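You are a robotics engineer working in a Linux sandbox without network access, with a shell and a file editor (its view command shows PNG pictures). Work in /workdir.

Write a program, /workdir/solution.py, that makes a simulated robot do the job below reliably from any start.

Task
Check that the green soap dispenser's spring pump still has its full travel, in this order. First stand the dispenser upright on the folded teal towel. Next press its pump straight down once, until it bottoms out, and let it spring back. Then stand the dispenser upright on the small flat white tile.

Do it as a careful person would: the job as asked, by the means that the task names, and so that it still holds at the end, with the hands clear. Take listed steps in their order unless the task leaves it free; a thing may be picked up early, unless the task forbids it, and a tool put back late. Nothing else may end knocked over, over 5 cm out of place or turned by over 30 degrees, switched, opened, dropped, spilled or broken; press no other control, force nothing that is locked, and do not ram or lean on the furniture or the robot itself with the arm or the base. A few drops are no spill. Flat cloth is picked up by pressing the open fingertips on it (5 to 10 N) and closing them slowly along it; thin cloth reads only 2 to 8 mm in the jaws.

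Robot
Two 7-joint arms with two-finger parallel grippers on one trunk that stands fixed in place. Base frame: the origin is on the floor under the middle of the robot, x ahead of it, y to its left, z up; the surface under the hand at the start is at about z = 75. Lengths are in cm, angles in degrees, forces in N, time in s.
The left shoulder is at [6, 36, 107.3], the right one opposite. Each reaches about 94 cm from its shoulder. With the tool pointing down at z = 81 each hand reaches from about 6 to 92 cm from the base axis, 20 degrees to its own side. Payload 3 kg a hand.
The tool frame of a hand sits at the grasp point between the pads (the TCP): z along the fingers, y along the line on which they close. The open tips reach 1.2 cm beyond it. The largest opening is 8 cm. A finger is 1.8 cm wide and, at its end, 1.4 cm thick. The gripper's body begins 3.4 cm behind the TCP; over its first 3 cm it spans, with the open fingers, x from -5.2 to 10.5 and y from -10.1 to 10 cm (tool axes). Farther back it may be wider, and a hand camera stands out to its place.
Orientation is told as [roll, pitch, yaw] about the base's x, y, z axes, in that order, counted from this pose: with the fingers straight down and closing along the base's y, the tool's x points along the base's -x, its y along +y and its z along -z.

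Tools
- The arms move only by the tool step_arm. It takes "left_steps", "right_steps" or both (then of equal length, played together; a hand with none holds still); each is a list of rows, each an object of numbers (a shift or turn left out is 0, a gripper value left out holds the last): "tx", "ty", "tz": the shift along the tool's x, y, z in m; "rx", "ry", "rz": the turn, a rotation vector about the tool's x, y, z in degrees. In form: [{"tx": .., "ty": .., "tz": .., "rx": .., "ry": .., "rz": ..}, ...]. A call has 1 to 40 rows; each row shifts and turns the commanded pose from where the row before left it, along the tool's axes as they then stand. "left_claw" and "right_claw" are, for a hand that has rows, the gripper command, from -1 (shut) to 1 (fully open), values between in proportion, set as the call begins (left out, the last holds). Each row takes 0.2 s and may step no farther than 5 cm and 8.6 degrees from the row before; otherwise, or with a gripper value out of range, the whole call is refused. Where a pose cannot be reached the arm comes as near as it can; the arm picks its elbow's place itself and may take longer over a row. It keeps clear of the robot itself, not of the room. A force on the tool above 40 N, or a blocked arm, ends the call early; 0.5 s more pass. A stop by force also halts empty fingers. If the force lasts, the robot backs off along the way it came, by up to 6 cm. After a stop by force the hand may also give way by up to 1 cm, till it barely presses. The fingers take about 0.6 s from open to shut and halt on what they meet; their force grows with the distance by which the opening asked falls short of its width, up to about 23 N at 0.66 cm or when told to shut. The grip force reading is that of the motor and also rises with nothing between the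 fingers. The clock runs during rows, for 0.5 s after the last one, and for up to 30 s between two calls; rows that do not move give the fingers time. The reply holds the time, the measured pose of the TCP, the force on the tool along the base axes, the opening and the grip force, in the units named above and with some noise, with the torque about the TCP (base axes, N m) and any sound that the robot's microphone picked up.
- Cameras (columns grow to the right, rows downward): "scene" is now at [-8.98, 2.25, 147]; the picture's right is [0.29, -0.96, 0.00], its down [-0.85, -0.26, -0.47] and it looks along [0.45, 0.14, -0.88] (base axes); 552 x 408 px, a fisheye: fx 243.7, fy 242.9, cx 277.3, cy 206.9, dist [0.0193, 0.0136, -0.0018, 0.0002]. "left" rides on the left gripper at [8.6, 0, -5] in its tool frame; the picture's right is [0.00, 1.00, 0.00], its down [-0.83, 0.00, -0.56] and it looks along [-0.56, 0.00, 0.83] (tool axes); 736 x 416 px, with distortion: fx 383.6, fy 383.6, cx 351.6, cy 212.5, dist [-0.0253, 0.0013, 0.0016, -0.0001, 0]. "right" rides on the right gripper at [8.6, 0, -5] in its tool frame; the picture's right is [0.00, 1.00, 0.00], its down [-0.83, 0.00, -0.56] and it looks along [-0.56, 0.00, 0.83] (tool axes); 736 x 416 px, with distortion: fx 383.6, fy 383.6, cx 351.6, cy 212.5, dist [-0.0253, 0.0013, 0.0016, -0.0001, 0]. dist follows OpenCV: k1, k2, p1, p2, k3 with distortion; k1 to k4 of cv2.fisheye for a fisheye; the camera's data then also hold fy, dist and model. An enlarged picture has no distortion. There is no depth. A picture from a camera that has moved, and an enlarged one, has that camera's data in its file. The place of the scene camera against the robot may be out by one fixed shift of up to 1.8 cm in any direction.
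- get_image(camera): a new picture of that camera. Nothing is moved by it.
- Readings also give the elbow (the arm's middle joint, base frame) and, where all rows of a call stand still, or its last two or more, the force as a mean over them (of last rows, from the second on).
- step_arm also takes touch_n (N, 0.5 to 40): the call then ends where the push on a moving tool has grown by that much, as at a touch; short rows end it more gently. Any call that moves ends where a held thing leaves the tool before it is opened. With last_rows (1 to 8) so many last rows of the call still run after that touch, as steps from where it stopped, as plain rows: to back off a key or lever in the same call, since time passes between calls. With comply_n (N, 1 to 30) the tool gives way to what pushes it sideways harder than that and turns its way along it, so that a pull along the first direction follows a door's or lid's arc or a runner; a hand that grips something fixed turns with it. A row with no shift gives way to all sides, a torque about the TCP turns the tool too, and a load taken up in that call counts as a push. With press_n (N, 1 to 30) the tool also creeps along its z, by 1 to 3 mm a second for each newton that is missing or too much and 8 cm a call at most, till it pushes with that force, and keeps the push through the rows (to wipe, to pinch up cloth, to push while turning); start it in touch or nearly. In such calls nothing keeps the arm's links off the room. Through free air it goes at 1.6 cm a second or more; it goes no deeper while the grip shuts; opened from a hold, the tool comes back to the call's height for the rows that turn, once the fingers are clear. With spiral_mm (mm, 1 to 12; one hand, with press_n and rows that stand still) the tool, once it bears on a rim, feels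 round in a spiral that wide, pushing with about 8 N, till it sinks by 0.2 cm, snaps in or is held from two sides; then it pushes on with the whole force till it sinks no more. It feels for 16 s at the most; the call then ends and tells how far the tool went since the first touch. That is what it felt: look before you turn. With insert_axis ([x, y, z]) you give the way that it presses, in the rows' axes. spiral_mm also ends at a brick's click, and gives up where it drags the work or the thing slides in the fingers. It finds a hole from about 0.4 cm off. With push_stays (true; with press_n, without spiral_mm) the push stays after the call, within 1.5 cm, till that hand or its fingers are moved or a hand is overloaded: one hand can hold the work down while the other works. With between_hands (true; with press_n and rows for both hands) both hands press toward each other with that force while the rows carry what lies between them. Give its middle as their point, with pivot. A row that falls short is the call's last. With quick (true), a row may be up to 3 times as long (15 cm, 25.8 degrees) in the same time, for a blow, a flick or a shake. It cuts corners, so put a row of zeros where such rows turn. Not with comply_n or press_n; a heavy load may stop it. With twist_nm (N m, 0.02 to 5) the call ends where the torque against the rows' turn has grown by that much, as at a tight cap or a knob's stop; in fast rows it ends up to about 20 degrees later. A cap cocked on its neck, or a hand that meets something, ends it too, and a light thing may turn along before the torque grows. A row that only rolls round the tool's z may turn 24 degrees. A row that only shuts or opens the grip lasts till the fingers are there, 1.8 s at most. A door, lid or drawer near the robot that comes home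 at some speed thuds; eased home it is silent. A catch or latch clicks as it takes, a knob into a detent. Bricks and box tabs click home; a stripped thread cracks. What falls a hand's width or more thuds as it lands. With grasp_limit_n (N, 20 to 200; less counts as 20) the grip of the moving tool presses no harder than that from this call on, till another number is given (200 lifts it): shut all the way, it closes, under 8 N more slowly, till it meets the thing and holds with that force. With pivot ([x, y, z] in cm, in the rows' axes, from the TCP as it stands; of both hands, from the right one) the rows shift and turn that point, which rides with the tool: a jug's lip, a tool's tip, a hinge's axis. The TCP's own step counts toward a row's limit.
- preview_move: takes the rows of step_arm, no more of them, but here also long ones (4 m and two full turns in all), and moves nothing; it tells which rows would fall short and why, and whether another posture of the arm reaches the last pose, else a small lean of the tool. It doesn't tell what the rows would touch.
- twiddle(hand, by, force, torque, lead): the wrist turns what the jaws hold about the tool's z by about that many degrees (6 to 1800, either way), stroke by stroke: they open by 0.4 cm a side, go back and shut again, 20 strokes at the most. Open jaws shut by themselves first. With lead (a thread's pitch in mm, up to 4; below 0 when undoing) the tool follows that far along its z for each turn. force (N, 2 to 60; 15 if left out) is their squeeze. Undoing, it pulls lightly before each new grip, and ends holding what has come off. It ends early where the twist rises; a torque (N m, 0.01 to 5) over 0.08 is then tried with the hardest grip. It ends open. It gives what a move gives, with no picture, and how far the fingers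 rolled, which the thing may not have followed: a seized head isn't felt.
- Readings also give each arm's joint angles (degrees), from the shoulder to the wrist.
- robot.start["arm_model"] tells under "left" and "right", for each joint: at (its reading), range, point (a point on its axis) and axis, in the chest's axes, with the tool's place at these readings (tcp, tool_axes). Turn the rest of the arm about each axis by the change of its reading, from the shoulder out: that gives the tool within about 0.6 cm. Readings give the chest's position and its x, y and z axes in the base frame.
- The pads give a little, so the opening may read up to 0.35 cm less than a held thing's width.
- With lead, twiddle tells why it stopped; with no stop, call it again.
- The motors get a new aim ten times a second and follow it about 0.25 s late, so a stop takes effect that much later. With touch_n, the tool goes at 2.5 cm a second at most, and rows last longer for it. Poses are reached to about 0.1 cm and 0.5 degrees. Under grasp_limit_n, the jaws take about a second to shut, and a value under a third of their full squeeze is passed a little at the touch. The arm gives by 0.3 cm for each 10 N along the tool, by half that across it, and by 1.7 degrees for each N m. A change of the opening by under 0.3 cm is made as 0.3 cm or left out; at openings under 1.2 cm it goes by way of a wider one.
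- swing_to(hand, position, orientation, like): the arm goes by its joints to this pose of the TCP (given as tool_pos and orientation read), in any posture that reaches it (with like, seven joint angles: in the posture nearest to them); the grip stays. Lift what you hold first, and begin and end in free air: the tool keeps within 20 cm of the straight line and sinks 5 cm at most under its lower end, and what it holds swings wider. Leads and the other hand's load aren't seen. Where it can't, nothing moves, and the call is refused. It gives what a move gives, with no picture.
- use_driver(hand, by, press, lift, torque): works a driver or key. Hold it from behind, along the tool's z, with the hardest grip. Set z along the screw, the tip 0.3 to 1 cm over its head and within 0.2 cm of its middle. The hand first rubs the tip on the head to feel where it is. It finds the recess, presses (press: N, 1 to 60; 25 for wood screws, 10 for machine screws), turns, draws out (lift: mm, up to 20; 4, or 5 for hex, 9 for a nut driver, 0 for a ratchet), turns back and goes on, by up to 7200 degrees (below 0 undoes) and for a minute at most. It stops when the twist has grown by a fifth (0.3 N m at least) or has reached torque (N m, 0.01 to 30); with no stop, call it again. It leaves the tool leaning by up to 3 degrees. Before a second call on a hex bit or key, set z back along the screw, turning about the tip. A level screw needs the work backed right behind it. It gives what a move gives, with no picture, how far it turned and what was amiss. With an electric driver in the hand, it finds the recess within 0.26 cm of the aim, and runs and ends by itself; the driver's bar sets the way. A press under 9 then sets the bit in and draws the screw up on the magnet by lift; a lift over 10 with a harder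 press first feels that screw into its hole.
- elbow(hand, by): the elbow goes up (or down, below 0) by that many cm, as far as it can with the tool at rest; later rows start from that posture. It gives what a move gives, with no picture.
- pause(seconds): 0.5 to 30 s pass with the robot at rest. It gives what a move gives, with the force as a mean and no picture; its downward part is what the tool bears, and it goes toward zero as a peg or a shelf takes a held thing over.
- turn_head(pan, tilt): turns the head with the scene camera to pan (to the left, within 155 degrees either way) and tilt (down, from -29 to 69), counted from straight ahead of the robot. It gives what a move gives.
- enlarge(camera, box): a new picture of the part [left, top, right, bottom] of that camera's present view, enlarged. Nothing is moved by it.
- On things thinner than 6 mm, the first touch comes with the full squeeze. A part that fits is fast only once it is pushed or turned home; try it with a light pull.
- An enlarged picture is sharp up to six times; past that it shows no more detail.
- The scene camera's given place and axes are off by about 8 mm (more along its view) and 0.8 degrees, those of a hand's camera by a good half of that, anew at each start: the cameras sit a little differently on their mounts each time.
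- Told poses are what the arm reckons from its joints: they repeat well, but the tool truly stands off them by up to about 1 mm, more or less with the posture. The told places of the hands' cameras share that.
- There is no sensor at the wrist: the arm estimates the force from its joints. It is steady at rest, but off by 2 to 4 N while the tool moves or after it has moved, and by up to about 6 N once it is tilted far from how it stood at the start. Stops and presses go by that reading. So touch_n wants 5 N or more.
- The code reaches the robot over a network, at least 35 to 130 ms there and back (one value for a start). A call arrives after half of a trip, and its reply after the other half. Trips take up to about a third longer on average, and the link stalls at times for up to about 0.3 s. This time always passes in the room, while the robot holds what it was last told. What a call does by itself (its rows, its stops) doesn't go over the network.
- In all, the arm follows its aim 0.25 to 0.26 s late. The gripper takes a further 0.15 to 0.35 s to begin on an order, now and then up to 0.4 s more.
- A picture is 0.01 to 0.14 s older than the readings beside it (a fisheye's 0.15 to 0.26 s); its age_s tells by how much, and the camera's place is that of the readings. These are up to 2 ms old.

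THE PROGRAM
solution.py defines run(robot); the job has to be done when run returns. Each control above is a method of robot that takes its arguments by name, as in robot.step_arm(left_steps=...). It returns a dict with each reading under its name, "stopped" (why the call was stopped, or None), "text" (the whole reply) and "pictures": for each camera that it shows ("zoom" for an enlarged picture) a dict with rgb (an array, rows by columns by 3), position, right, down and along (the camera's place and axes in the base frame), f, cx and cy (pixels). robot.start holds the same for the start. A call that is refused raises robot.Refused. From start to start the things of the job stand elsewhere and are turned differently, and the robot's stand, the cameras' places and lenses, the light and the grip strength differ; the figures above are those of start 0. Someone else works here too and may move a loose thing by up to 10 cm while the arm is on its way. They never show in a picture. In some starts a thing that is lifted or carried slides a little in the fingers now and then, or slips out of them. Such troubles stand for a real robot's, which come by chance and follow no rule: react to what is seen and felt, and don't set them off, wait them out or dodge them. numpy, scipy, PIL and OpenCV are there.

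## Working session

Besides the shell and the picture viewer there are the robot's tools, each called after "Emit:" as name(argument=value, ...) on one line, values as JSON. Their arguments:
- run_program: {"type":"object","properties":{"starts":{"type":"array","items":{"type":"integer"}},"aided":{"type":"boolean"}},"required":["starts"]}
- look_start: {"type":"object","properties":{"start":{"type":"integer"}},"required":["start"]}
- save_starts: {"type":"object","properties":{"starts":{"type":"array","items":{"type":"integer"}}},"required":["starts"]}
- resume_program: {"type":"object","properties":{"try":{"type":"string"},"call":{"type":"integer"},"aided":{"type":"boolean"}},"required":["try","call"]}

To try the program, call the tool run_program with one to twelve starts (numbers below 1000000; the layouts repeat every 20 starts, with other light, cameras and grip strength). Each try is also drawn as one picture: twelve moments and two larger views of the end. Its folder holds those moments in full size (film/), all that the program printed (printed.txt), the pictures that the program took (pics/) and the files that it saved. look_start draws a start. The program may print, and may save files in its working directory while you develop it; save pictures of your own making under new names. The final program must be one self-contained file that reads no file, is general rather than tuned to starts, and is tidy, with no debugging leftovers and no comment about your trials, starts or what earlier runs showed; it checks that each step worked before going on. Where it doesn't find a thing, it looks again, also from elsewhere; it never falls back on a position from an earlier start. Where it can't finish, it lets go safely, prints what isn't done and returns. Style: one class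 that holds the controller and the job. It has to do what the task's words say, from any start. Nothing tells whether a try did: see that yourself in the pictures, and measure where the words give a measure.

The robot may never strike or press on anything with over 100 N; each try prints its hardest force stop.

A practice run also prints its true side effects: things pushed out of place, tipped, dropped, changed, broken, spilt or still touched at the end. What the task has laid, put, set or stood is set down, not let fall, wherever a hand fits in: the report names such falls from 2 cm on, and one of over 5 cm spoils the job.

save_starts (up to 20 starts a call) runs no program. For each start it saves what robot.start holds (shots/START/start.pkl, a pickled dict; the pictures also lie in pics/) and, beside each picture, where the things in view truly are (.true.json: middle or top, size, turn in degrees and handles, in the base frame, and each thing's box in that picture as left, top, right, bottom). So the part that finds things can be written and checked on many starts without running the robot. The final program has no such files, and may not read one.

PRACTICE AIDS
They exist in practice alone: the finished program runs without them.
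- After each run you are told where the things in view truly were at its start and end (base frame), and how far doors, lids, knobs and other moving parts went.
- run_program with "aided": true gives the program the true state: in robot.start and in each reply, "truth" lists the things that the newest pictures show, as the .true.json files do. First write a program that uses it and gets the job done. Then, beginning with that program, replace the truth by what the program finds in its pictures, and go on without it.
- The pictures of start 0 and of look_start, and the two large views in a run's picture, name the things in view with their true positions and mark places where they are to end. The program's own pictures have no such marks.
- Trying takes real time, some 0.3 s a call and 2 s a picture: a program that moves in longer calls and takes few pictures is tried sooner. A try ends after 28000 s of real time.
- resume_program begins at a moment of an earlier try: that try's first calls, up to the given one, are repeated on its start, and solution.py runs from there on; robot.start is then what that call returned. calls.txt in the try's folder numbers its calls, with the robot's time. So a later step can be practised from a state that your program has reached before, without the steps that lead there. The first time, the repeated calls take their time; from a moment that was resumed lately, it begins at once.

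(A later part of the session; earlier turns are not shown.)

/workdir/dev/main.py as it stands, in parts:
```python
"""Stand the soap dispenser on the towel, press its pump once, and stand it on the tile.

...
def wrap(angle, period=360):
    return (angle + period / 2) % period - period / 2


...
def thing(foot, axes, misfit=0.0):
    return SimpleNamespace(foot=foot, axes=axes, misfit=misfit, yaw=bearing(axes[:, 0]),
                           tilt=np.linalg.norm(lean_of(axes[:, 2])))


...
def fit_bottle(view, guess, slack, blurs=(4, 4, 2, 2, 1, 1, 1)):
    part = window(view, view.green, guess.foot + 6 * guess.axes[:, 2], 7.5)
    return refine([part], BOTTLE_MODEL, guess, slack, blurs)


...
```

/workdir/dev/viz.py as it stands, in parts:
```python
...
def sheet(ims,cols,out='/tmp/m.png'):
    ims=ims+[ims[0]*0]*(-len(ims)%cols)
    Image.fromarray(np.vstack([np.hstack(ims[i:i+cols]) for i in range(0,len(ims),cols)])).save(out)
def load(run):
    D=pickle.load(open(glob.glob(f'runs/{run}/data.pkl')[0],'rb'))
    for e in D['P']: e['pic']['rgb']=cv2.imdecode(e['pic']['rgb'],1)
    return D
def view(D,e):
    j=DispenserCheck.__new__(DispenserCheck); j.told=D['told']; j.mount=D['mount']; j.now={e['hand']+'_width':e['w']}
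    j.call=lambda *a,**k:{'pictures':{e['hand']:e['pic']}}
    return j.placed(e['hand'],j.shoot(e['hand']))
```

```bash
cd /workdir; cat runs/011_start1/log.txt | cut -c1-210; grep -v '  p ' runs/011_start4/log.txt | cut -c1-210
```

```text
   9.6 survey  B[-0.21  0.1   0.14] y-0.2 m0.00 t0.3/0 W[-0.24  0.23  0.  ] y-1.1 m0.04 T[-0.64  0.08  0.  ] y0.0 m0.04 cpu 3.6 
  18.8 sight_bottle  B[-0.    0.13  0.05] y0.5 m0.00 t0.0/0 W[-0.24  0.23  0.  ] y-1.1 m0.04 T[-0.64  0.08  0.  ] y0.0 m0.04 cpu 0.5 
  18.8 plan left skew 10 swing 49 cost 4.5 towel [ 74.66 -10.17  80.5 ] cpu 0.1
  24.7 sight_bottle  B[-0.15 -0.12  0.05] y-0.2 m0.01 t0.0/0 W[-0.24  0.23  0.  ] y-1.1 m0.04 T[-0.64  0.08  0.  ] y0.0 m0.04 cpu 0.2 
  26.2 sight_bottle  B[-0.11 -0.12  0.05] y0.2 m0.01 t0.0/0 W[-0.24  0.23  0.  ] y-1.1 m0.04 T[-0.64  0.08  0.  ] y0.0 m0.04 cpu 0.2 
  31.1 grasp None 3.03 38.7 [  2  14   0 135  45  66  30] elb 136.01
  33.2 sight_held  B[-0.12 -0.16 -0.02] y-0.2 m0.00 t0.2/0 W[-0.24  0.23  0.  ] y-1.1 m0.04 T[-0.64  0.08  0.  ] y0.0 m0.04 3.03 38.9
  37.5 sight_held  B[-0.06 -0.1  -0.04] y0.0 m0.00 t0.3/0 W[-0.24  0.23  0.  ] y-1.1 m0.04 T[-0.64  0.08  0.  ] y0.0 m0.04 3.03 39.1
  43.3 sight_held  B[-0.02 -0.1  -0.04] y0.2 m0.00 t0.4/0 W[-0.03  0.1   0.  ] y-2.7 m0.00 T[-0.64  0.08  0.  ] y0.0 m0.04 3.03 38.2
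  47.6 sight_held  B[ 0.   -0.1  -0.09] y-0.4 m0.00 t0.2/0 W[-0.34  0.16  0.  ] y-0.5 m0.01 T[-0.64  0.08  0.  ] y0.0 m0.04 3.03 38.3
  49.9 sight_held  B[ 0.11 -0.04 -0.09] y-0.4 m0.00 t0.2/0 W[-0.28 -0.3   0.  ] y-0.3 m0.01 T[-0.64  0.08  0.  ] y0.0 m0.04 3.03 38.2
  51.0 sight_held  B[ 0.08 -0.09 -0.11] y-0.0 m0.00 t0.2/0 W[-0.28 -0.3   0.  ] y-0.3 m0.01 T[-0.64  0.08  0.  ] y0.0 m0.04 3.03 38.3
  54.3   STOP stopped in row 8 (left hand): the force on the tool changed by as much as was asked; the commanded pose now lies on the row's line, as far along as the tool got [-1.4, -1.2, -1.6]
  59.4 set_down None 8.01 0.0 [26 32  4 90 56 33 96] elb 129.6
  59.4 sight_bottle  B[-0.05 -0.13 -0.05] y1.7 m0.01 t0.0/0 W[-0.42 -0.38  0.  ] y-0.8 m0.01 T[-0.64  0.08  0.  ] y0.0 m0.04 cpu 0.2 
  59.4 deliver True 8.01 0.0 [26 32  4 90 56 33 96] elb 129.6
  61.3   p [74.57, -9.98, 101.49] [-2.4, -2.6, -0.2] -0.0
  62.5   p [74.6, -9.93, 98.91] [-2.3, -2.3, -0.2] -0.0
  63.8   p [74.59, -9.94, 98.92] [-2.2, -2.2, -0.2] -0.0
  65.8   p [74.58, -9.95, 97.85] [-1.7, -2.7, 6.7] 0.5
  67.0   p [74.53, -10.07, 97.75] [-1.6, -2.2, 7.2] 0.58
  68.2   p [74.53, -9.93, 97.68] [-1.7, -2.0, 7.8] 0.65
  69.5   p [74.55, -9.95, 97.64] [-1.8, -1.8, 9.0] 0.72
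  70.7   p [74.58, -9.96, 97.6] [-1.6, -2.1, 9.3] 0.75
  71.9   p [74.53, -9.97, 97.49] [-1.6, -1.6, 9.9] 0.83
  73.2   p [74.57, -9.97, 97.45] [-1.6, -1.6, 10.2] 0.87
  74.4   p [74.51, -9.99, 97.39] [-1.0, -1.7, 11.0] 0.94
  75.6   p [74.57, -9.99, 97.33] [-1.2, -1.7, 12.2] 1.03
  76.8   p [74.54, -9.99, 97.28] [-1.0, -1.6, 12.7] 1.08
  78.1   p [74.58, -9.99, 97.2] [-1.3, -1.9, 13.7] 1.15
  79.3   p [74.56, -9.99, 97.16] [-1.3, -1.9, 14.0] 1.2
  80.5   p [74.56, -10.0, 97.05] [-1.1, -1.8, 14.8] 1.29
  81.8   p [74.57, -9.86, 97.04] [-1.0, -2.3, 15.2] 1.3
  83.8   p [74.46, -9.96, 97.62] [-0.9, -2.3, 7.3] 0.71
  85.2   p [74.57, -10.02, 97.81] [-1.0, -2.3, 5.1] 0.54
  86.6   p [74.52, -9.95, 97.99] [-1.1, -2.3, 3.4] 0.37
  88.0   p [74.54, -10.04, 98.13] [-0.5, -1.3, 1.7] 0.21
  89.7   p [74.56, -9.99, 98.56] [-1.4, -2.3, -0.3] -0.0
  91.2   p [74.5, -9.94, 101.4] [-2.1, -1.9, 0.1] -0.0
  92.3   p [72.82, -5.19, 102.89] [-0.4, -2.4, -0.6] -0.0
  92.3 sight_bottle  B[-0.08 -0.11 -0.05] y1.1 m0.03 t0.0/0 W[-0.48 -0.35  0.  ] y-0.9 m0.01 T[-0.64  0.08  0.  ] y0.0 m0.04 cpu 0.1 
  92.3 press_pump 1.317163436270306 8.01 0.0 [25 32  6 90 57 32 95] elb 129.71
  99.5 plan right skew -10 swing 6 cost 0.5 tile [ 50.96 -11.72  75.6 ] cpu 0.0
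 104.8 sight_bottle  B[ 0.06 -0.31 -0.05] y-1.3 m0.02 t0.0/0 W[-0.2  -0.72  0.  ] y-1.0 m0.01 T[-0.64  0.08  0.  ] y0.0 m0.04 cpu 0.2 
 106.4 sight_bottle  B[-0.   -0.25 -0.05] y-2.0 m0.02 t0.0/0 W[-0.24 -0.79  0.  ] y-1.1 m0.01 T[-0.64  0.08  0.  ] y0.0 m0.04 cpu 0.2 
 111.2 grasp None 3.03 38.5 [ 26  41   5  86 -59  63 -65] elb 126.01
 113.2 sight_held  B[ 0.03 -0.22  0.02] y-1.8 m0.00 t0.2/1 W[-0.24 -0.79  0.  ] y-1.1 m0.01 T[-0.64  0.08  0.  ] y0.0 m0.04 3.03 38.7
 117.9 sight_held  B[ 0.02 -0.19 -0.05] y-1.9 m0.00 t0.2/1 W[-0.06 -0.77  0.  ] y-2.2 m0.02 T[-0.64  0.08  0.  ] y0.0 m0.04 3.03 38.6
 120.2 sight_held  B[ 0.11 -0.24 -0.01] y-1.7 m0.00 t0.3/1 W[ 0.06 -0.43  0.  ] y-0.2 m0.01 T[-0.64  0.08  0.  ] y0.0 m0.04 3.03 38.7
 122.9 sight_held  B[ 0.09 -0.22  0.02] y-2.6 m0.00 t0.2/0 W[ 0.06 -0.43  0.  ] y-0.2 m0.01 T[-0.01 -0.42  0.  ] y-0.0 m0.00 3.03 38.4
 126.2 sight_held  B[ 0.06 -0.17 -0.06] y-1.9 m0.00 t0.1/0 W[ 0.24 -0.29  0.  ] y-0.4 m0.02 T[-0.01 -0.42  0.  ] y-0.0 m0.00 3.03 39.0
 127.2 sight_held  B[ 0.06 -0.17 -0.  ] y-1.9 m0.00 t0.1/0 W[ 0.53 -0.23  0.  ] y-1.5 m0.02 T[-0.01 -0.42  0.  ] y-0.0 m0.00 3.03 38.1
 130.3   STOP stopped in row 7 (right hand): the force on the tool changed by as much as was asked; the commanded pose now lies on the row's line, as far along as the tool got [0.8, -1.0, 0.0]
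 135.6 set_down None 8.01 0.1 [ 34   2  13 135 -58  61 -52] elb 138.51
 135.6 sight_bottle  B[ 0.05 -0.36 -0.05] y-0.4 m0.01 t0.0/0 W[ 0.32 -0.47  0.  ] y-0.9 m0.02 T[-0.01 -0.42  0.  ] y-0.0 m0.00 cpu 0.2 
 138.2 sight_bottle  B[ 0.11 -0.54 -0.05] y-1.7 m0.00 t0.0/0 W[ 0.32 -0.54  0.  ] y-0.6 m0.02 T[-0.01 -0.42  0.  ] y-0.0 m0.00 cpu 0.2 
 138.2 stands_on_tile  B[ 0.11 -0.54 -0.05] y-1.7 m0.00 t0.0/0 W[ 0.32 -0.54  0.  ] y-0.6 m0.02 T[ 0.06 -0.54  0.  ] y-0.2 m0.04 cpu 0.2 True
 138.2 deliver True 8.01 0.1 [ 39  -5  20 128 -46  76 -59] elb 139.5
 143.7 END [ 0.  -0.2  7.2] yaw 2.0 tilt 0
  10.5 survey  B[ 0.1   0.04 -0.18] y1.8 m0.00 t0.5/0 W[ 0.16 -0.27  0.  ] y-1.0 m0.01 T[-0.17 -0.12  0.  ] y-0.5 m0.03 cpu 3.8 
  21.4 sight_bottle  B[ 0.11 -0.04  0.05] y-0.1 m0.01 t0.0/0 W[ 0.16 -0.27  0.  ] y-1.0 m0.01 T[-0.17 -0.12  0.  ] y-0.5 m0.03 cpu 0.5 
  27.5 plan right skew -20 swing 20 cost 3.6 towel [ 65.26 -20.87  80.5 ] cpu 0.1
  32.1 sight_bottle  B[-0.01 -0.07  0.05] y-0.0 m0.01 t0.0/0 W[ 0.16 -0.27  0.  ] y-1.0 m0.01 T[-0.17 -0.12  0.  ] y-0.5 m0.03 cpu 0.2 
  33.6 sight_bottle  B[ 0.01 -0.04  0.05] y-0.8 m0.01 t0.0/0 W[ 0.16 -0.27  0.  ] y-1.0 m0.01 T[-0.17 -0.12  0.  ] y-0.5 m0.03 cpu 0.2 
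  39.1 grasp None 3.04 25.6 [  8  18  29 134  90  28  43] elb 135.1
  41.2 sight_held  B[-0.   -0.03  0.05] y-0.8 m0.00 t0.1/0 W[ 0.16 -0.27  0.  ] y-1.0 m0.01 T[-0.17 -0.12  0.  ] y-0.5 m0.03 3.04 25.7
  47.0 sight_held  B[-0.03  0.01 -0.  ] y-0.9 m0.00 t0.2/0 W[ 0.16 -0.27  0.  ] y-1.0 m0.01 T[-0.17 -0.12  0.  ] y-0.5 m0.03 3.04 26.3
  51.3 sight_held  B[0.01 0.05 0.07] y-1.5 m0.00 t0.2/0 W[ 0.16 -0.27  0.  ] y-1.0 m0.01 T[-0.17 -0.12  0.  ] y-0.5 m0.03 3.04 26.0
  52.5 sight_held  B[-0.06  0.02  0.03] y-1.0 m0.00 t0.1/0 W[ 0.16 -0.27  0.  ] y-1.0 m0.01 T[-0.17 -0.12  0.  ] y-0.5 m0.03 3.04 25.3
  53.6 sight_held  B[-0.05  0.01 -0.03] y-1.0 m0.00 t0.1/0 W[ 0.16 -0.27  0.  ] y-1.0 m0.01 T[-0.17 -0.12  0.  ] y-0.5 m0.03 3.04 25.2
  56.9   STOP stopped in row 9 (right hand): the force on the tool changed by as much as was asked; the commanded pose now lies on the row's line, as far along as the tool got [-2.0, -1.3, -2.4]
  61.6 set_down None 8.0 0.0 [-13  25  12  95  38  83  56] elb 132.42
  61.6 sight_bottle  B[-0.05 -0.03 -0.05] y0.8 m0.01 t0.0/0 W[-0.28 -0.37  0.  ] y-0.8 m0.01 T[-0.17 -0.12  0.  ] y-0.5 m0.03 cpu 0.2 
  61.6 deliver True 8.0 0.0 [-13  25  12  95  38  83  56] elb 132.42
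  93.4 sight_bottle  B[-0.04 -0.04 -0.05] y0.6 m0.01 t0.0/0 W[-0.26 -0.39  0.  ] y-0.8 m0.01 T[-0.17 -0.12  0.  ] y-0.5 m0.03 cpu 0.2 
  93.4 press_pump 1.265698852490786 8.0 0.0 [-12  25  11  95  38  83  56] elb 132.41
  93.4 plan right skew 0 swing 96 cost 1.4 tile [ 44.93 -55.12  75.6 ] cpu 0.0
  95.4 sight_bottle  B[-0.02 -0.05 -0.05] y0.1 m0.01 t0.0/0 W[-0.22 -0.4   0.  ] y-0.8 m0.00 T[-0.17 -0.12  0.  ] y-0.5 m0.03 cpu 0.2 
  96.9 sight_bottle  B[-0.03 -0.   -0.05] y0.3 m0.01 t0.0/0 W[-0.27 -0.36  0.  ] y-0.9 m0.01 T[-0.17 -0.12  0.  ] y-0.5 m0.03 cpu 0.2 
 102.0 grasp None 3.04 26.0 [ -8  23  13 114  54  55  55] elb 133.11
 104.0 sight_held  B[-0.01 -0.08 -0.04] y0.1 m0.00 t0.3/1 W[-0.27 -0.36  0.  ] y-0.9 m0.01 T[-0.17 -0.12  0.  ] y-0.5 m0.03 3.04 26.1
 108.5 sight_held  B[-0.05 -0.11 -0.01] y0.3 m0.00 t0.2/1 W[-0.13 -0.33  0.  ] y-0.6 m0.01 T[-0.17 -0.12  0.  ] y-0.5 m0.03 3.04 26.3
 114.4 sight_held  B[-0.09 -0.1  -0.05] y0.3 m0.00 t0.2/0 W[ 0.23 -0.75  0.  ] y-0.2 m0.01 T[-0.17 -0.12  0.  ] y-0.5 m0.03 3.04 26.1
 115.6 sight_held  B[-0.04 -0.11 -0.05] y0.6 m0.00 t0.1/0 W[ 0.23 -0.75  0.  ] y-0.2 m0.01 T[-0.17 -0.12  0.  ] y-0.5 m0.03 3.04 25.8
 116.9 sight_held  B[-0.07 -0.07 -0.05] y0.6 m0.00 t0.1/0 W[ 0.23 -0.75  0.  ] y-0.2 m0.01 T[-0.08 -0.04  0.  ] y-0.5 m0.00 3.04 25.7
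 120.3 sight_held  B[-0.07 -0.04 -0.02] y0.6 m0.00 t0.1/0 W[ 0.23 -0.75  0.  ] y-0.2 m0.01 T[-0.08 -0.04  0.  ] y-0.5 m0.00 3.04 26.0
 121.3 sight_held  B[ 0.01 -0.04  0.01] y0.6 m0.00 t0.1/0 W[ 0.23 -0.75  0.  ] y-0.2 m0.01 T[-0.08 -0.04  0.  ] y-0.5 m0.00 3.04 25.9
 124.6   STOP stopped in row 8 (right hand): the force on the tool changed by as much as was asked; the commanded pose now lies on the row's line, as far along as the tool got [-1.5, -2.6, -1.5]
 129.6 set_down None 8.0 0.0 [-20  21   6 104 -17 100 -18] elb 133.73
 129.6 sight_bottle  B[-0.03 -0.06 -0.05] y-1.4 m0.00 t0.0/0 W[ 0.23 -0.75  0.  ] y-0.2 m0.01 T[-0.08 -0.04  0.  ] y-0.5 m0.00 cpu 0.1 
 132.3 sight_bottle  B[ 0.03 -0.08 -0.05] y-0.9 m0.01 t0.0/0 W[ 0.23 -0.75  0.  ] y-0.2 m0.01 T[-0.08 -0.04  0.  ] y-0.5 m0.00 cpu 0.1 
 132.3 stands_on_tile  B[ 0.03 -0.08 -0.05] y-0.9 m0.01 t0.0/0 W[ 0.23 -0.75  0.  ] y-0.2 m0.01 T[ 0.07 -0.21  0.  ] y1.4 m0.02 cpu 0.2 True
 132.3 deliver True 8.0 0.1 [-15  34   5  69 -18 122 -20] elb 128.89
 134.9 END [ 0.  -0.1  7.2] yaw -1.0 tilt 0
```

```bash
cd /workdir; cat > /tmp/a.py <<'E'
import sys; sys.path.insert(0,'dev')
from viz import *
ims=[]
for run in ('011_start1','011_start4'):
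    D=load(run); H=[e for e in D['P'] if e['tag']=='sight_held']
    for e in (H[0],H[-4] if run[-1]=='1' else H[-3],H[-1]): ims.append(cv2.resize(e['pic']['rgb'],None,fx=.7,fy=.7,interpolation=cv2.INTER_AREA))
    for e in H:
        v=view(D,e); tcp,ax=v.tool; b=thing(tcp+ax@e['held'].foot,ax@e['held'].axes)
        r=fit_bottle(v,b,(.5,.5,1,4,4,10),(3,2,1,1,1)); t=e['truth']['soap dispenser']
        print(run[4:],r.foot+6.85*r.axes[:,2]-t['centre'],'%.1f %.1f m%.2f'%(wrap(r.yaw-t['yaw']-180),r.tilt,r.misfit),end=' | ' if H.index(e)%2==0 else '\n') if 0 else print(r.foot+6.85*r.axes[:,2]-t['centre'],'%.1f %.1f m%.2f'%(wrap(r.yaw-t['yaw']-180),r.tilt,r.misfit),end=' | ')
    print()
sheet(ims,3)
E
python3 /tmp/a.py
```

```text
[-0.09 -0.11  0.01] 0.7 0.9 m0.00 | [-0.06 -0.14 -0.03] 0.6 0.6 m0.00 | [-0.07 -0.06  0.05] 0.9 0.6 m0.00 | [-0.09 -0.12 -0.07] 0.2 1.0 m0.00 | [ 0.01 -0.1  -0.04] 0.1 0.9 m0.00 | [ 0.03 -0.13 -0.04] 0.6 0.9 m0.00 | [ 0.04 -0.27  0.09] 0.3 0.2 m0.05 | [ 0.04 -0.23  0.04] 0.4 1.1 m0.00 | [ 0.07 -0.33 -0.07] 0.4 0.4 m0.00 | [ 0.05 -0.26  0.04] -0.6 0.1 m0.00 | [-0.   -0.2  -0.05] -0.1 0.0 m0.00 | [ 0.03 -0.19 -0.02] -0.0 0.3 m0.00 | 
[-0.   -0.05 -0.03] -0.6 0.0 m0.00 | [-0.   -0.02 -0.08] -0.9 0.0 m0.00 | [-0.05  0.01 -0.06] -1.3 0.0 m0.00 | [-0.05  0.01 -0.11] -0.4 0.4 m0.00 | [-0.06  0.   -0.14] -0.5 0.7 m0.00 | [-0.04 -0.07 -0.06] -1.4 1.1 m0.01 | [-0.02 -0.1   0.35] -1.0 0.5 m0.01 | [-0.1  -0.11  0.07] -2.4 0.0 m0.01 | [-0.1  -0.11 -0.01] -1.3 0.0 m0.01 | [-0.07 -0.1   0.03] -1.4 0.0 m0.01 | [-0.1  -0.08 -0.02] -1.4 0.7 m0.01 | [-0.06 -0.07 -0.  ] -1.5 0.6 m0.01 | 
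```

View /tmp/m.png

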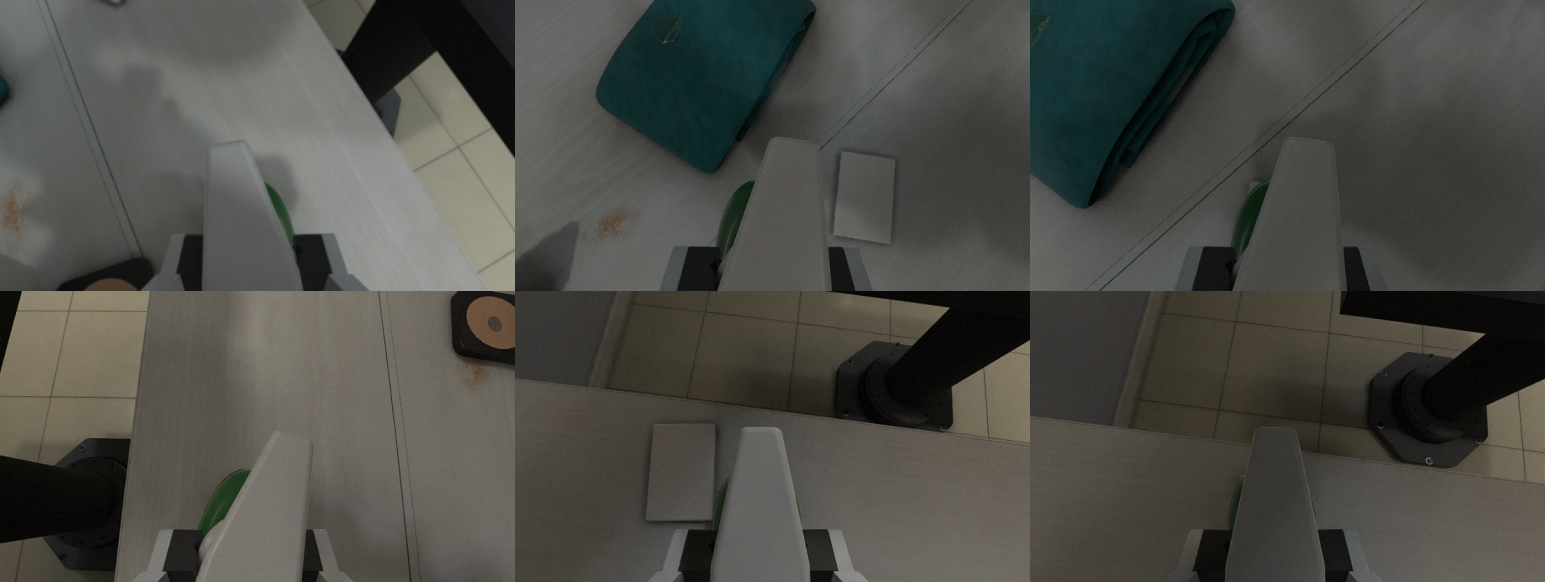

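```bash
cd /workdir && wc dev/main.py && sed -n 1,420p dev/main.py
```

```text
  880  5230 44242 dev/main.py
"""Stand the soap dispenser on the towel, press its pump once, and stand it on the tile.

Lengths are in cm, angles in degrees, forces in N. A pose is a pair (position, axes as columns).
The dispenser is held by its collar, with the fingers slanting down from behind the nozzle and
the hand camera on top, where it looks down on the work.
"""
from types import SimpleNamespace

import cv2
import numpy as np
from scipy import ndimage, optimize
from scipy.spatial.transform import Rotation

HANDS = ('left', 'right')
UP = np.array([0.0, 0.0, 1.0])
FINGERS_DOWN = np.diag([-1.0, 1.0, -1.0])

TABLE = 75.0
TOWEL = np.array([23.8, 17.6, 5.5])
TILE = np.array([9.0, 6.0, 0.6])
COLLAR_WIDTH = 3.0
PUMP_TOP = 16.5
PUMP_TRAVEL = 1.3

SLANT = 47.0                # of the fingers, from the vertical
GRIP_HEIGHT = 12.75         # of the grasp point over the dispenser's foot
GRIP_OPENING = 2.35         # full squeeze on the collar, yet wider than the pump's head
CLEARANCE = 2.0             # under the foot of the carried dispenser
STRIDE = 3.0                # carried between two checks of the grip
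CLUTTER_HEIGHT = 10.0
TRAVEL_HEIGHT = 108.0
SKEWS = np.arange(-90, 91, 10)
YAWS = np.arange(0, 360, 15)
VIEWPOINTS = (((58, 12), (58, -38)), ((44, 28), (44, -28)), ((68, 36), (66, -20)), ((42, 10), (45, -52)))


def turn(vector):
    return Rotation.from_rotvec(vector, degrees=True).as_matrix()


def turn_between(first, second):
    return Rotation.from_matrix(first.T @ second).as_rotvec(degrees=True)


def wrap(angle, period=360):
    return (angle + period / 2) % period - period / 2


def bearing(vector):
    return np.degrees(np.arctan2(vector[1], vector[0]))


def direction(heading):
    return np.stack([np.cos(np.radians(heading)), np.sin(np.radians(heading)), np.zeros_like(heading)], axis=-1)


def apart(first, second):
    return np.linalg.norm((first - second)[:2])


def at_height(point, z):
    return np.array([point[0], point[1], z])


def lean_of(axis):
    """The shortest turn from straight up to this axis."""
    normal = np.cross(UP, axis)
    return normal / max(np.linalg.norm(normal), 1e-9) * np.degrees(np.arccos(np.clip(axis[2], -1, 1)))


def thing(foot, axes, misfit=0.0):
    return SimpleNamespace(foot=foot, axes=axes, misfit=misfit, yaw=bearing(axes[:, 0]),
                           tilt=np.linalg.norm(lean_of(axes[:, 2])))


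def outside(block, size, point):
    """How far a point lies outside a block's outline; below zero within it."""
    return np.max(np.abs((point - block.foot) @ block.axes)[:2] - size[:2] / 2)


def grip_pose(foot, heading, slant=SLANT):
    axes = turn(heading * UP) @ turn((0, -slant, 0)) @ FINGERS_DOWN @ turn(180 * UP)
    return foot + GRIP_HEIGHT * UP - 0.3 * direction(heading), axes


def backed(pose, back, up=0.0):
    return pose[0] - back * pose[1][:, 2] + up * UP, pose[1]


def rows_along(start, poses, step, spin):
    rows = []
    for goal in poses:
        shift, rotation = goal[0] - start[0], turn_between(start[1], goal[1])
        count = int(max(1, np.ceil(np.linalg.norm(shift) / step), np.ceil(np.linalg.norm(rotation) / spin)))
        for k in range(count):
            local = shift @ start[1] @ turn(rotation * k / count) / 100
            rows.append(dict(zip(('tx', 'ty', 'tz', 'rx', 'ry', 'rz'), (np.append(local, rotation) / count).tolist())))
        start = goal
    return rows


def ways_between(start, goal):
    """Paths through free air, with the wrist turning the short way round and the long way."""
    if apart(start[0], goal[0]) < 5 and np.linalg.norm(turn_between(start[1], goal[1])) < 25:
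        return [[(at_height(start[0], max(start[0][2], goal[0][2])), start[1]), goal]]
    leans = [lean_of(-pose[1][:, 2]) for pose in (start, goal)]
    twists = [bearing((turn(-lean) @ pose[1] @ FINGERS_DOWN)[:, 0]) for lean, pose in zip(leans, (start, goal))]
    ends = [at_height(pose[0], max(pose[0][2], TRAVEL_HEIGHT)) for pose in (start, goal)]
    short = wrap(twists[1] - twists[0])
    return [[(ends[0] + share * (ends[1] - ends[0]),
              turn(leans[0] + share * (leans[1] - leans[0])) @ turn((twists[0] + share * twist) * UP) @ FINGERS_DOWN)
             for share in np.linspace(0, 1, 3 + int(abs(twist) / 50))] + [goal]
            for twist in (short, short - np.copysign(360, short))]


def stack(sections, least, most):
    """Convex slabs between rounded sections (height, half length, half width, squareness).

    Least and most bound how much of the thing's own colour a slab shows.
    """
    angle = np.linspace(0, 2 * np.pi, 32, endpoint=False)
    circle = np.column_stack([np.cos(angle), np.sin(angle)])
    rings = [np.column_stack([circle / np.linalg.norm(circle, power, axis=1)[:, None] * (a, b), np.full(32, z)])
             for z, a, b, power in sections]
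    return [(np.vstack(pair), least, most) for pair in zip(rings, rings[1:])]


PUMP_HEAD = np.array([(x, side * y, z) for x, y in ((-1.05, 0.77), (-0.75, 1.07), (0.65, 1.07), (3.8, 0.48))
                      for side in (-1, 1) for z in (15.25 + 0.1 * max(x, 0), 16.45)])
BOTTLE_MODEL = (stack([(0, 3.7, 2.3, 2.8), (1.2, 3.92, 2.52, 2.8)], 1, 1)
                + stack([(1.2, 3.92, 2.52, 2.8), (7, 3.92, 2.52, 2.6)], 0, 1)
                + stack([(7, 3.92, 2.52, 2.6), (8.2, 3.58, 2.26, 2.3), (9, 2.92, 1.92, 2), (10, 2, 1.55, 2),
                         (11, 1.25, 1.22, 2), (11.8, 1.22, 1.22, 2)], 1, 1)
                + stack([(11.8, 1.53, 1.53, 2), (13.25, 1.53, 1.53, 2)], 0, 0)
                + stack([(13.3, 0.4, 0.4, 2), (15.2, 0.4, 0.4, 2)], 0, 0)
                + [(PUMP_HEAD, 0, 0)])
TOWEL_MODEL = stack([(0, 11, 8.4, 10), (2.2, 11.5, 8.2, 10), (4.8, 10.2, 7.2, 10)], 1, 1)


def camera_axes(picture):
    return np.array([picture[key] for key in ('right', 'down', 'along')])


def project(view, points):
    local = (points - view.position) @ view.axes.T
    return view.centre + view.f * local[..., :2] / np.maximum(local[..., 2:], 0.5)


def on_plane(view, pixel, z):
    ray = np.append((pixel - view.centre) / view.f, 1) @ view.axes
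    return view.position + ray * (z - view.position[2]) / min(ray[2], -0.1)


def develop(picture):
    """A picture freed of distortion and colour cast, with maps of the dispenser's and the towel's colour."""
    f, centre = picture['f'], np.array([picture['cx'], picture['cy']])
    lens, ideal = (np.array([[f, 0, centre[0]], [0, fy, centre[1]], [0, 0, 1]]) for fy in (picture.get('fy', f), f))
    maps = cv2.initUndistortRectifyMap(lens, np.array(picture.get('dist', np.zeros(5))), None, ideal,
                                       picture['rgb'].shape[1::-1], cv2.CV_32FC1)
    rgb = cv2.remap(picture['rgb'].astype(np.float32), *maps, cv2.INTER_LINEAR, borderMode=cv2.BORDER_REPLICATE)
    sample = rgb[::4, ::4].reshape(-1, 3)
    white = np.median(sample[sample.min(1) >= np.percentile(sample.min(1), 75)], axis=0)
    rgb = cv2.GaussianBlur(rgb / np.maximum(white, 1), (0, 0), 0.8)
    r, g, b = cv2.split(rgb)
    green = np.clip(((g - np.maximum(r, b)) / (g + 0.08) - 0.035) / 0.06, 0, 1)
    teal = np.clip(((np.minimum(g, b) - r) / (g + 0.08) - 0.15) / 0.15, 0, 1) * (1 - green)
    return SimpleNamespace(rgb=rgb, green=green, teal=teal, f=f, centre=centre, clear=np.ones_like(g),
                           light=np.log(rgb.mean(2) + 0.05))


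def masked(view, solids, margin=2):
    """The view without what these convex solids hide."""
    hidden = np.zeros(view.clear.shape, np.uint8)
    for points in solids:
        cv2.fillConvexPoly(hidden, cv2.convexHull(project(view, points).astype(np.int32)), 1)
    hidden = cv2.dilate(hidden, np.ones((2 * margin + 1,) * 2, np.uint8))
    return SimpleNamespace(**{**vars(view), 'clear': view.clear * (1 - hidden)})


def past_bottle(view, bottle):
    return masked(view, [bottle.foot + points @ bottle.axes.T for points, _, _ in BOTTLE_MODEL], 6)


def window(view, colour, middle, radius):
    """The square part of a colour map round a point, at a fixed size."""
    half = view.f * radius / max((middle - view.position) @ view.axes[2], radius / 2)
    corner, scale = project(view, middle) - half, 64 / half
    affine = np.column_stack([np.eye(2) * scale, -corner * scale])
    seen, clear = (cv2.warpAffine(cv2.GaussianBlur(image, (0, 0), 0.4 / scale), affine, (128, 128))
                   for image in (colour, view.clear))
    return SimpleNamespace(f=view.f * scale, centre=(view.centre - corner) * scale, position=view.position,
                           axes=view.axes, seen=seen, clear=clear)


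def render(part, model, foot, axes):
    canvas = np.zeros((384, 384, 3), np.uint8)
    level = (part.position - foot) @ axes[:, 2]
    for points, least, most in sorted(model, key=lambda slab: -abs(slab[0][:, 2].mean() - level)):
        outline = cv2.convexHull((project(part, foot + points @ axes.T) * 24 + 8).astype(np.int32))
        cv2.fillConvexPoly(canvas, outline, (255 * least, 255 * most, 0), shift=3)
    small = cv2.resize(canvas, (128, 128), interpolation=cv2.INTER_AREA).astype(np.float32) / 255
    return small[..., 0], small[..., 1]


def mismatch(part, model, foot, axes, blur):
    least, most = render(part, model, foot, axes)
    return cv2.GaussianBlur((part.seen - np.clip(part.seen, least, most)) * part.clear, (0, 0), blur).ravel()


def refine(parts, model, guess, slack, blurs=(4, 4, 2, 2, 1, 1, 1)):
    """Fit a model's pose to colour maps; slack is how far it may be off along and about x, y and z."""
    slack = np.array(slack, float)
    free = np.flatnonzero(slack)
    steps = np.diag([0.1, 0.1, 0.15, 1.0, 1.0, 1.5])[free]

    def pose(change):
        axes = turn(change[3:]) @ guess.axes
        return guess.foot + change[:3] + 8 * (guess.axes[:, 2] - axes[:, 2]), axes

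    def errors(change, blur):
        return np.concatenate([mismatch(part, model, *pose(change), blur) for part in parts]
                              + [1.5 * change[free] / slack[free]])

    change = np.zeros(6)
    for blur in blurs:
        slopes = [(errors(change + step, blur) - errors(change - step, blur)) / (2 * step.sum()) for step in steps * blur]
        change[free] -= np.linalg.lstsq(np.transpose(slopes), errors(change, blur), rcond=None)[0]
    area = sum((part.seen * part.clear).sum() for part in parts)
    return thing(*pose(change), np.square(errors(change, 1)).sum() / max(area, 30))


def blobs(view, colour, z, least_area):
    """Where the largest patches of a colour lie on the plane at height z."""
    mask = cv2.morphologyEx((colour * view.clear > 0.5).astype(np.uint8), cv2.MORPH_OPEN, np.ones((3, 3), np.uint8))
    _, _, stats, centres = cv2.connectedComponentsWithStats(cv2.morphologyEx(mask, cv2.MORPH_CLOSE, np.ones((9, 9), np.uint8)))
    spots = [(stats[k, 4], on_plane(view, centres[k], z)) for k in 1 + np.argsort(-stats[1:, 4])[:3]]
    return [spot for area, spot in spots if area * (np.linalg.norm(spot - view.position) / view.f) ** 2 > least_area]


def centred(part, model, foot, axes):
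    """A guess at a pose, shifted level till the model's colour lies on the colour seen."""
    least, most = render(part, model, foot, axes)
    seen, drawn = (on_plane(part, np.array(ndimage.center_of_mass(image * part.clear + 1e-6))[::-1], foot[2] + 6 * axes[2, 2])
                   for image in (part.seen, 0.7 * least + 0.3 * most))
    foot = foot + seen - drawn
    return thing(foot, axes, np.square(mismatch(part, model, foot, axes, 2)).sum())


def best(found, limit):
    return min((item for item in found if item and item.misfit < limit), key=lambda item: item.misfit, default=None)


def fit_bottle(view, guess, slack, blurs=(4, 4, 2, 2, 1, 1, 1)):
    part = window(view, view.green, guess.foot + 6 * guess.axes[:, 2], 7.5)
    return refine([part], BOTTLE_MODEL, guess, slack, blurs)


def find_bottle(view):
    """The dispenser in a view, standing or lying, on the table or on the towel."""
    found = []
    for spot in blobs(view, view.green, TABLE + 8, 3):
        part = window(view, view.green, spot, 12)
        for roll, half in ((None, 0), (90, 2.5), (0, 3.9), (180, 3.9), (270, 2.5)):
            rest = np.eye(3) if roll is None else turn((0, 90, 0)) @ turn(roll * UP)
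            guesses = []
            for level in (TABLE, TABLE + TOWEL[2]):
                middle = on_plane(view, project(view, spot), level + (half or 7))
                for yaw in range(0, 360, 30):
                    axes = turn(yaw * UP) @ rest
                    guesses.append(centred(part, BOTTLE_MODEL, middle - 7 * axes[:, 2], axes))
            guesses.sort(key=lambda guess: guess.misfit)
            for guess in guesses[:4 if roll is None else 1]:
                found.append(fit_bottle(view, guess, (3, 3, 2, 0, 0, 30)))
            if best(found, 0.12):
                break
        if best(found, 0.12):
            break
    bottle = best(found, 1.5)
    return bottle and best((fit_bottle(view, thing(bottle.foot, bottle.axes @ turn(flip * UP)), (3, 3, 2, 10, 10, 30))
                            for flip in (0, 180)), 0.4)


def find_towel(views, last=None):
    if last:
        parts = [window(view, view.teal, last.foot + 4 * UP, 22) for view in views]
        towel = refine(parts, TOWEL_MODEL, last, (1, 1, 0, 0, 0, 5))
        if towel.misfit < 0.08:
            return towel
    found = []
    for view in views:
        for spot in blobs(view, view.teal, TABLE + 4, 100)[:1]:
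            parts = [window(other, other.teal, spot, 22) for other in views]
            guesses = [refine(parts, TOWEL_MODEL, thing(at_height(spot, TABLE), turn(yaw * UP)), (5, 5, 0, 0, 0, 30), (8, 8, 4))
                       for yaw in (0, 45, 90, 135)]
            found.append(refine(parts, TOWEL_MODEL, best(guesses, np.inf), (5, 5, 0, 0, 0, 30)))
        if best(found, 0.08):
            break
    return best(found, 0.25)


def from_above(view, image, middle, half, z, pitch):
    """An image laid on the plane at height z, with rows along x and columns along y."""
    ticks = np.arange(-half, half + pitch / 2, pitch)
    grid = np.stack(np.broadcast_arrays(middle[0] + ticks[:, None], middle[1] + ticks, z), axis=-1)
    return cv2.remap(image.astype(np.float32), project(view, grid).astype(np.float32), None, cv2.INTER_LINEAR)


def plain_parts(view):
    """Where a view shows something neither dark nor coloured."""
    return view.clear * (view.rgb.min(2) > np.maximum(0.3, 0.7 * view.rgb.max(2))) * (view.green < 0.5)


def fit_tile(view, guess):
    """Move the tile's outline onto the edges of a light patch; misfit is the share of it that finds no edge."""
    normals = np.repeat([(1, 0, 0), (-1, 0, 0), (0, 1, 0), (0, -1, 0)], 30, axis=0)
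    rim = (normals + np.cross(UP, normals) * np.tile(np.linspace(-0.85, 0.85, 30), 4)[:, None]) * TILE / 2 + TILE[2] * UP

    def sample(image, change, gap):
        points = guess.foot + change * (1, 1, 0) + (rim + gap * normals) @ (turn(10 * change[2] * UP) @ guess.axes).T
        return ndimage.map_coordinates(image, project(view, points).T[::-1], order=1)

    seen = sample(view.clear, np.zeros(3), 0) > 0.9
    if min(seen[:60].sum(), seen[60:].sum()) < 6:
        return None

    def contrast(change, scale=0.3):
        return np.tanh((sample(view.light, change, -0.12) - sample(view.light, change, 0.12))[seen] / scale).mean()

    change = optimize.minimize(lambda change: -contrast(change), np.zeros(3), method='Nelder-Mead',
                               options={'initial_simplex': np.eye(4, 3) * 0.2, 'xatol': 0.005}).x
    return thing(guess.foot + change * (1, 1, 0), turn(10 * change[2] * UP) @ guess.axes, 1 - contrast(change, 0.08))


def find_tile(view, middle, half):
    """Search the table round a point for a patch of the tile's size that is lighter than all four sides."""
    pitch = 0.2
    light = from_above(view, view.light, middle, half, TABLE + TILE[2], pitch)
    plain = from_above(view, plain_parts(view), middle, half, TABLE + TILE[2], pitch)
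    size = len(light)
    a, b = np.round(TILE[:2] / 2 / pitch).astype(int)
    found = []
    for yaw in range(0, 180, 4):
        spin = cv2.getRotationMatrix2D(((size - 1) / 2,) * 2, -yaw, 1)
        turned, valid = (cv2.warpAffine(image, spin, (size, size)) for image in (light, plain))
        sides = []
        for axis, reach, box in ((0, a, (2 * b - 3, 1)), (1, b, (1, 2 * a - 3))):
            rise = np.clip((np.roll(turned, -1, axis) - np.roll(turned, 1, axis)) / 0.12, -1, 1)
            sides += [np.roll(cv2.blur(sign * rise * np.roll(valid, -2 * sign, axis), box), sign * reach, axis) for sign in (1, -1)]
        score = (np.mean(sides, axis=0) + np.min(sides, axis=0)) / 2 * cv2.blur(valid, (2 * b + 9, 2 * a + 9))
        spot = np.append(np.unravel_index(score.argmax(), score.shape), 0) * pitch - (half, half, 0)
        found.append(thing(at_height(middle, TABLE) + turn(yaw * UP) @ spot, turn(yaw * UP), 1 - score.max()))
    tile = best(found, 0.55)
    return tile and best([fit_tile(view, tile)], 0.35)


def find_clutter(views):
    """Points of the table that show something dark or coloured in every view, other than dispenser and towel."""
    middle, half = np.array([65.0, 0.0]), 70
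    seen = plain = 0
    for view in views:
        seen = seen + from_above(view, view.clear * (view.green + view.teal < 0.3), middle, half, TABLE + 1, 1)
        plain = plain + from_above(view, plain_parts(view), middle, half, TABLE + 1, 1)
    return np.argwhere(ndimage.binary_opening((seen > 0.9) & (plain < 0.5), np.ones((2, 2)))) + middle - half


def pad_edges(views, expected):
    """For each finger pad, the picture row of its tip and the column of its inner face."""
    bright = np.max([view.rgb.max(2) for view in views], axis=0)
    edges = []
    for side, (column, row) in zip((-1, 1), expected.astype(int)):
        box = np.s_[row - 20:row + 20, column - 30:column + 30]
        labels, _ = ndimage.label(ndimage.binary_opening(bright < 1.6 * np.percentile(bright[box], 15), iterations=3))
        rows, columns = np.nonzero(labels == np.bincount(labels[box].ravel(), minlength=2)[1:].argmax() + 1)
        if not 1500 < len(rows) < 12000 or abs(rows.min() - row) > 90:
            return None
        top, inner = rows.min(), side * (side * columns).min()
        across = bright[top - 6:top + 7, inner + side * 25 - 10:inner + side * 25 + 10].mean(1)
        along = bright[top + 30:top + 38, inner - 6:inner + 7].mean(0)
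        for profile, middle in ((across, top), (along, inner)):
            slope = np.diff(profile) ** 4
            edges.append(middle + slope @ np.arange(-5.5, 6) / slope.sum())
    return np.array(edges)


def find_mount(views, told, width):
    """The camera's true place and axes on the hand, from where it shows the open finger pads."""
    def camera(error):
        return SimpleNamespace(f=views[0].f, centre=views[0].centre, position=told.position + error[:3],
                               axes=told.axes @ turn(error[3:]))

    edges = pad_edges(views, project(camera(np.zeros(6)), np.array([(0.9, side * (width / 2 + 0.2), 0) for side in (-1, 1)])))
    if edges is None:
        return None
    marks = np.array([(x, side * (width / 2 + y), z) for side in (-1, 1) for x, y, z in ((0.72, 0.45, 1.2), (-0.6, 0, 1))])
    fit = optimize.least_squares(lambda error: np.append((project(camera(error), marks)[range(4), (1, 0, 1, 0)] - edges) / 0.6,
                                                         error / (0.5, 0.5, 0.5, 0.3, 0.3, 0.3)), np.zeros(6))
    return camera(fit.x) if fit.cost < 12 else None


class DispenserCheck:
    """The controller and the job. A step that does not work out raises RuntimeError and is tried anew."""

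    def __init__(self, robot):
        self.robot = robot
        self.now = dict(robot.start)
        self.shoulder, self.told = {}, {}
        for hand in HANDS:
            self.shoulder[hand] = np.add(robot.start['chest position'], robot.start['arm_model'][hand]['point'][0])
            (tcp, axes), picture = self.pose(hand), robot.start['pictures'][hand]
            self.told[hand] = SimpleNamespace(position=(picture['position'] - tcp) @ axes, axes=camera_axes(picture) @ axes)
        self.mount = dict.fromkeys(HANDS)
        self.bottle = self.towel = self.tile = self.clutter = None
        self.hand = 'left'
        self.held = None            # the dispenser's pose in the tool frame while it is gripped

    # Moving

    def call(self, control, **arguments):
        reply = getattr(self.robot, control)(**arguments)
        self.now.update(reply)
```

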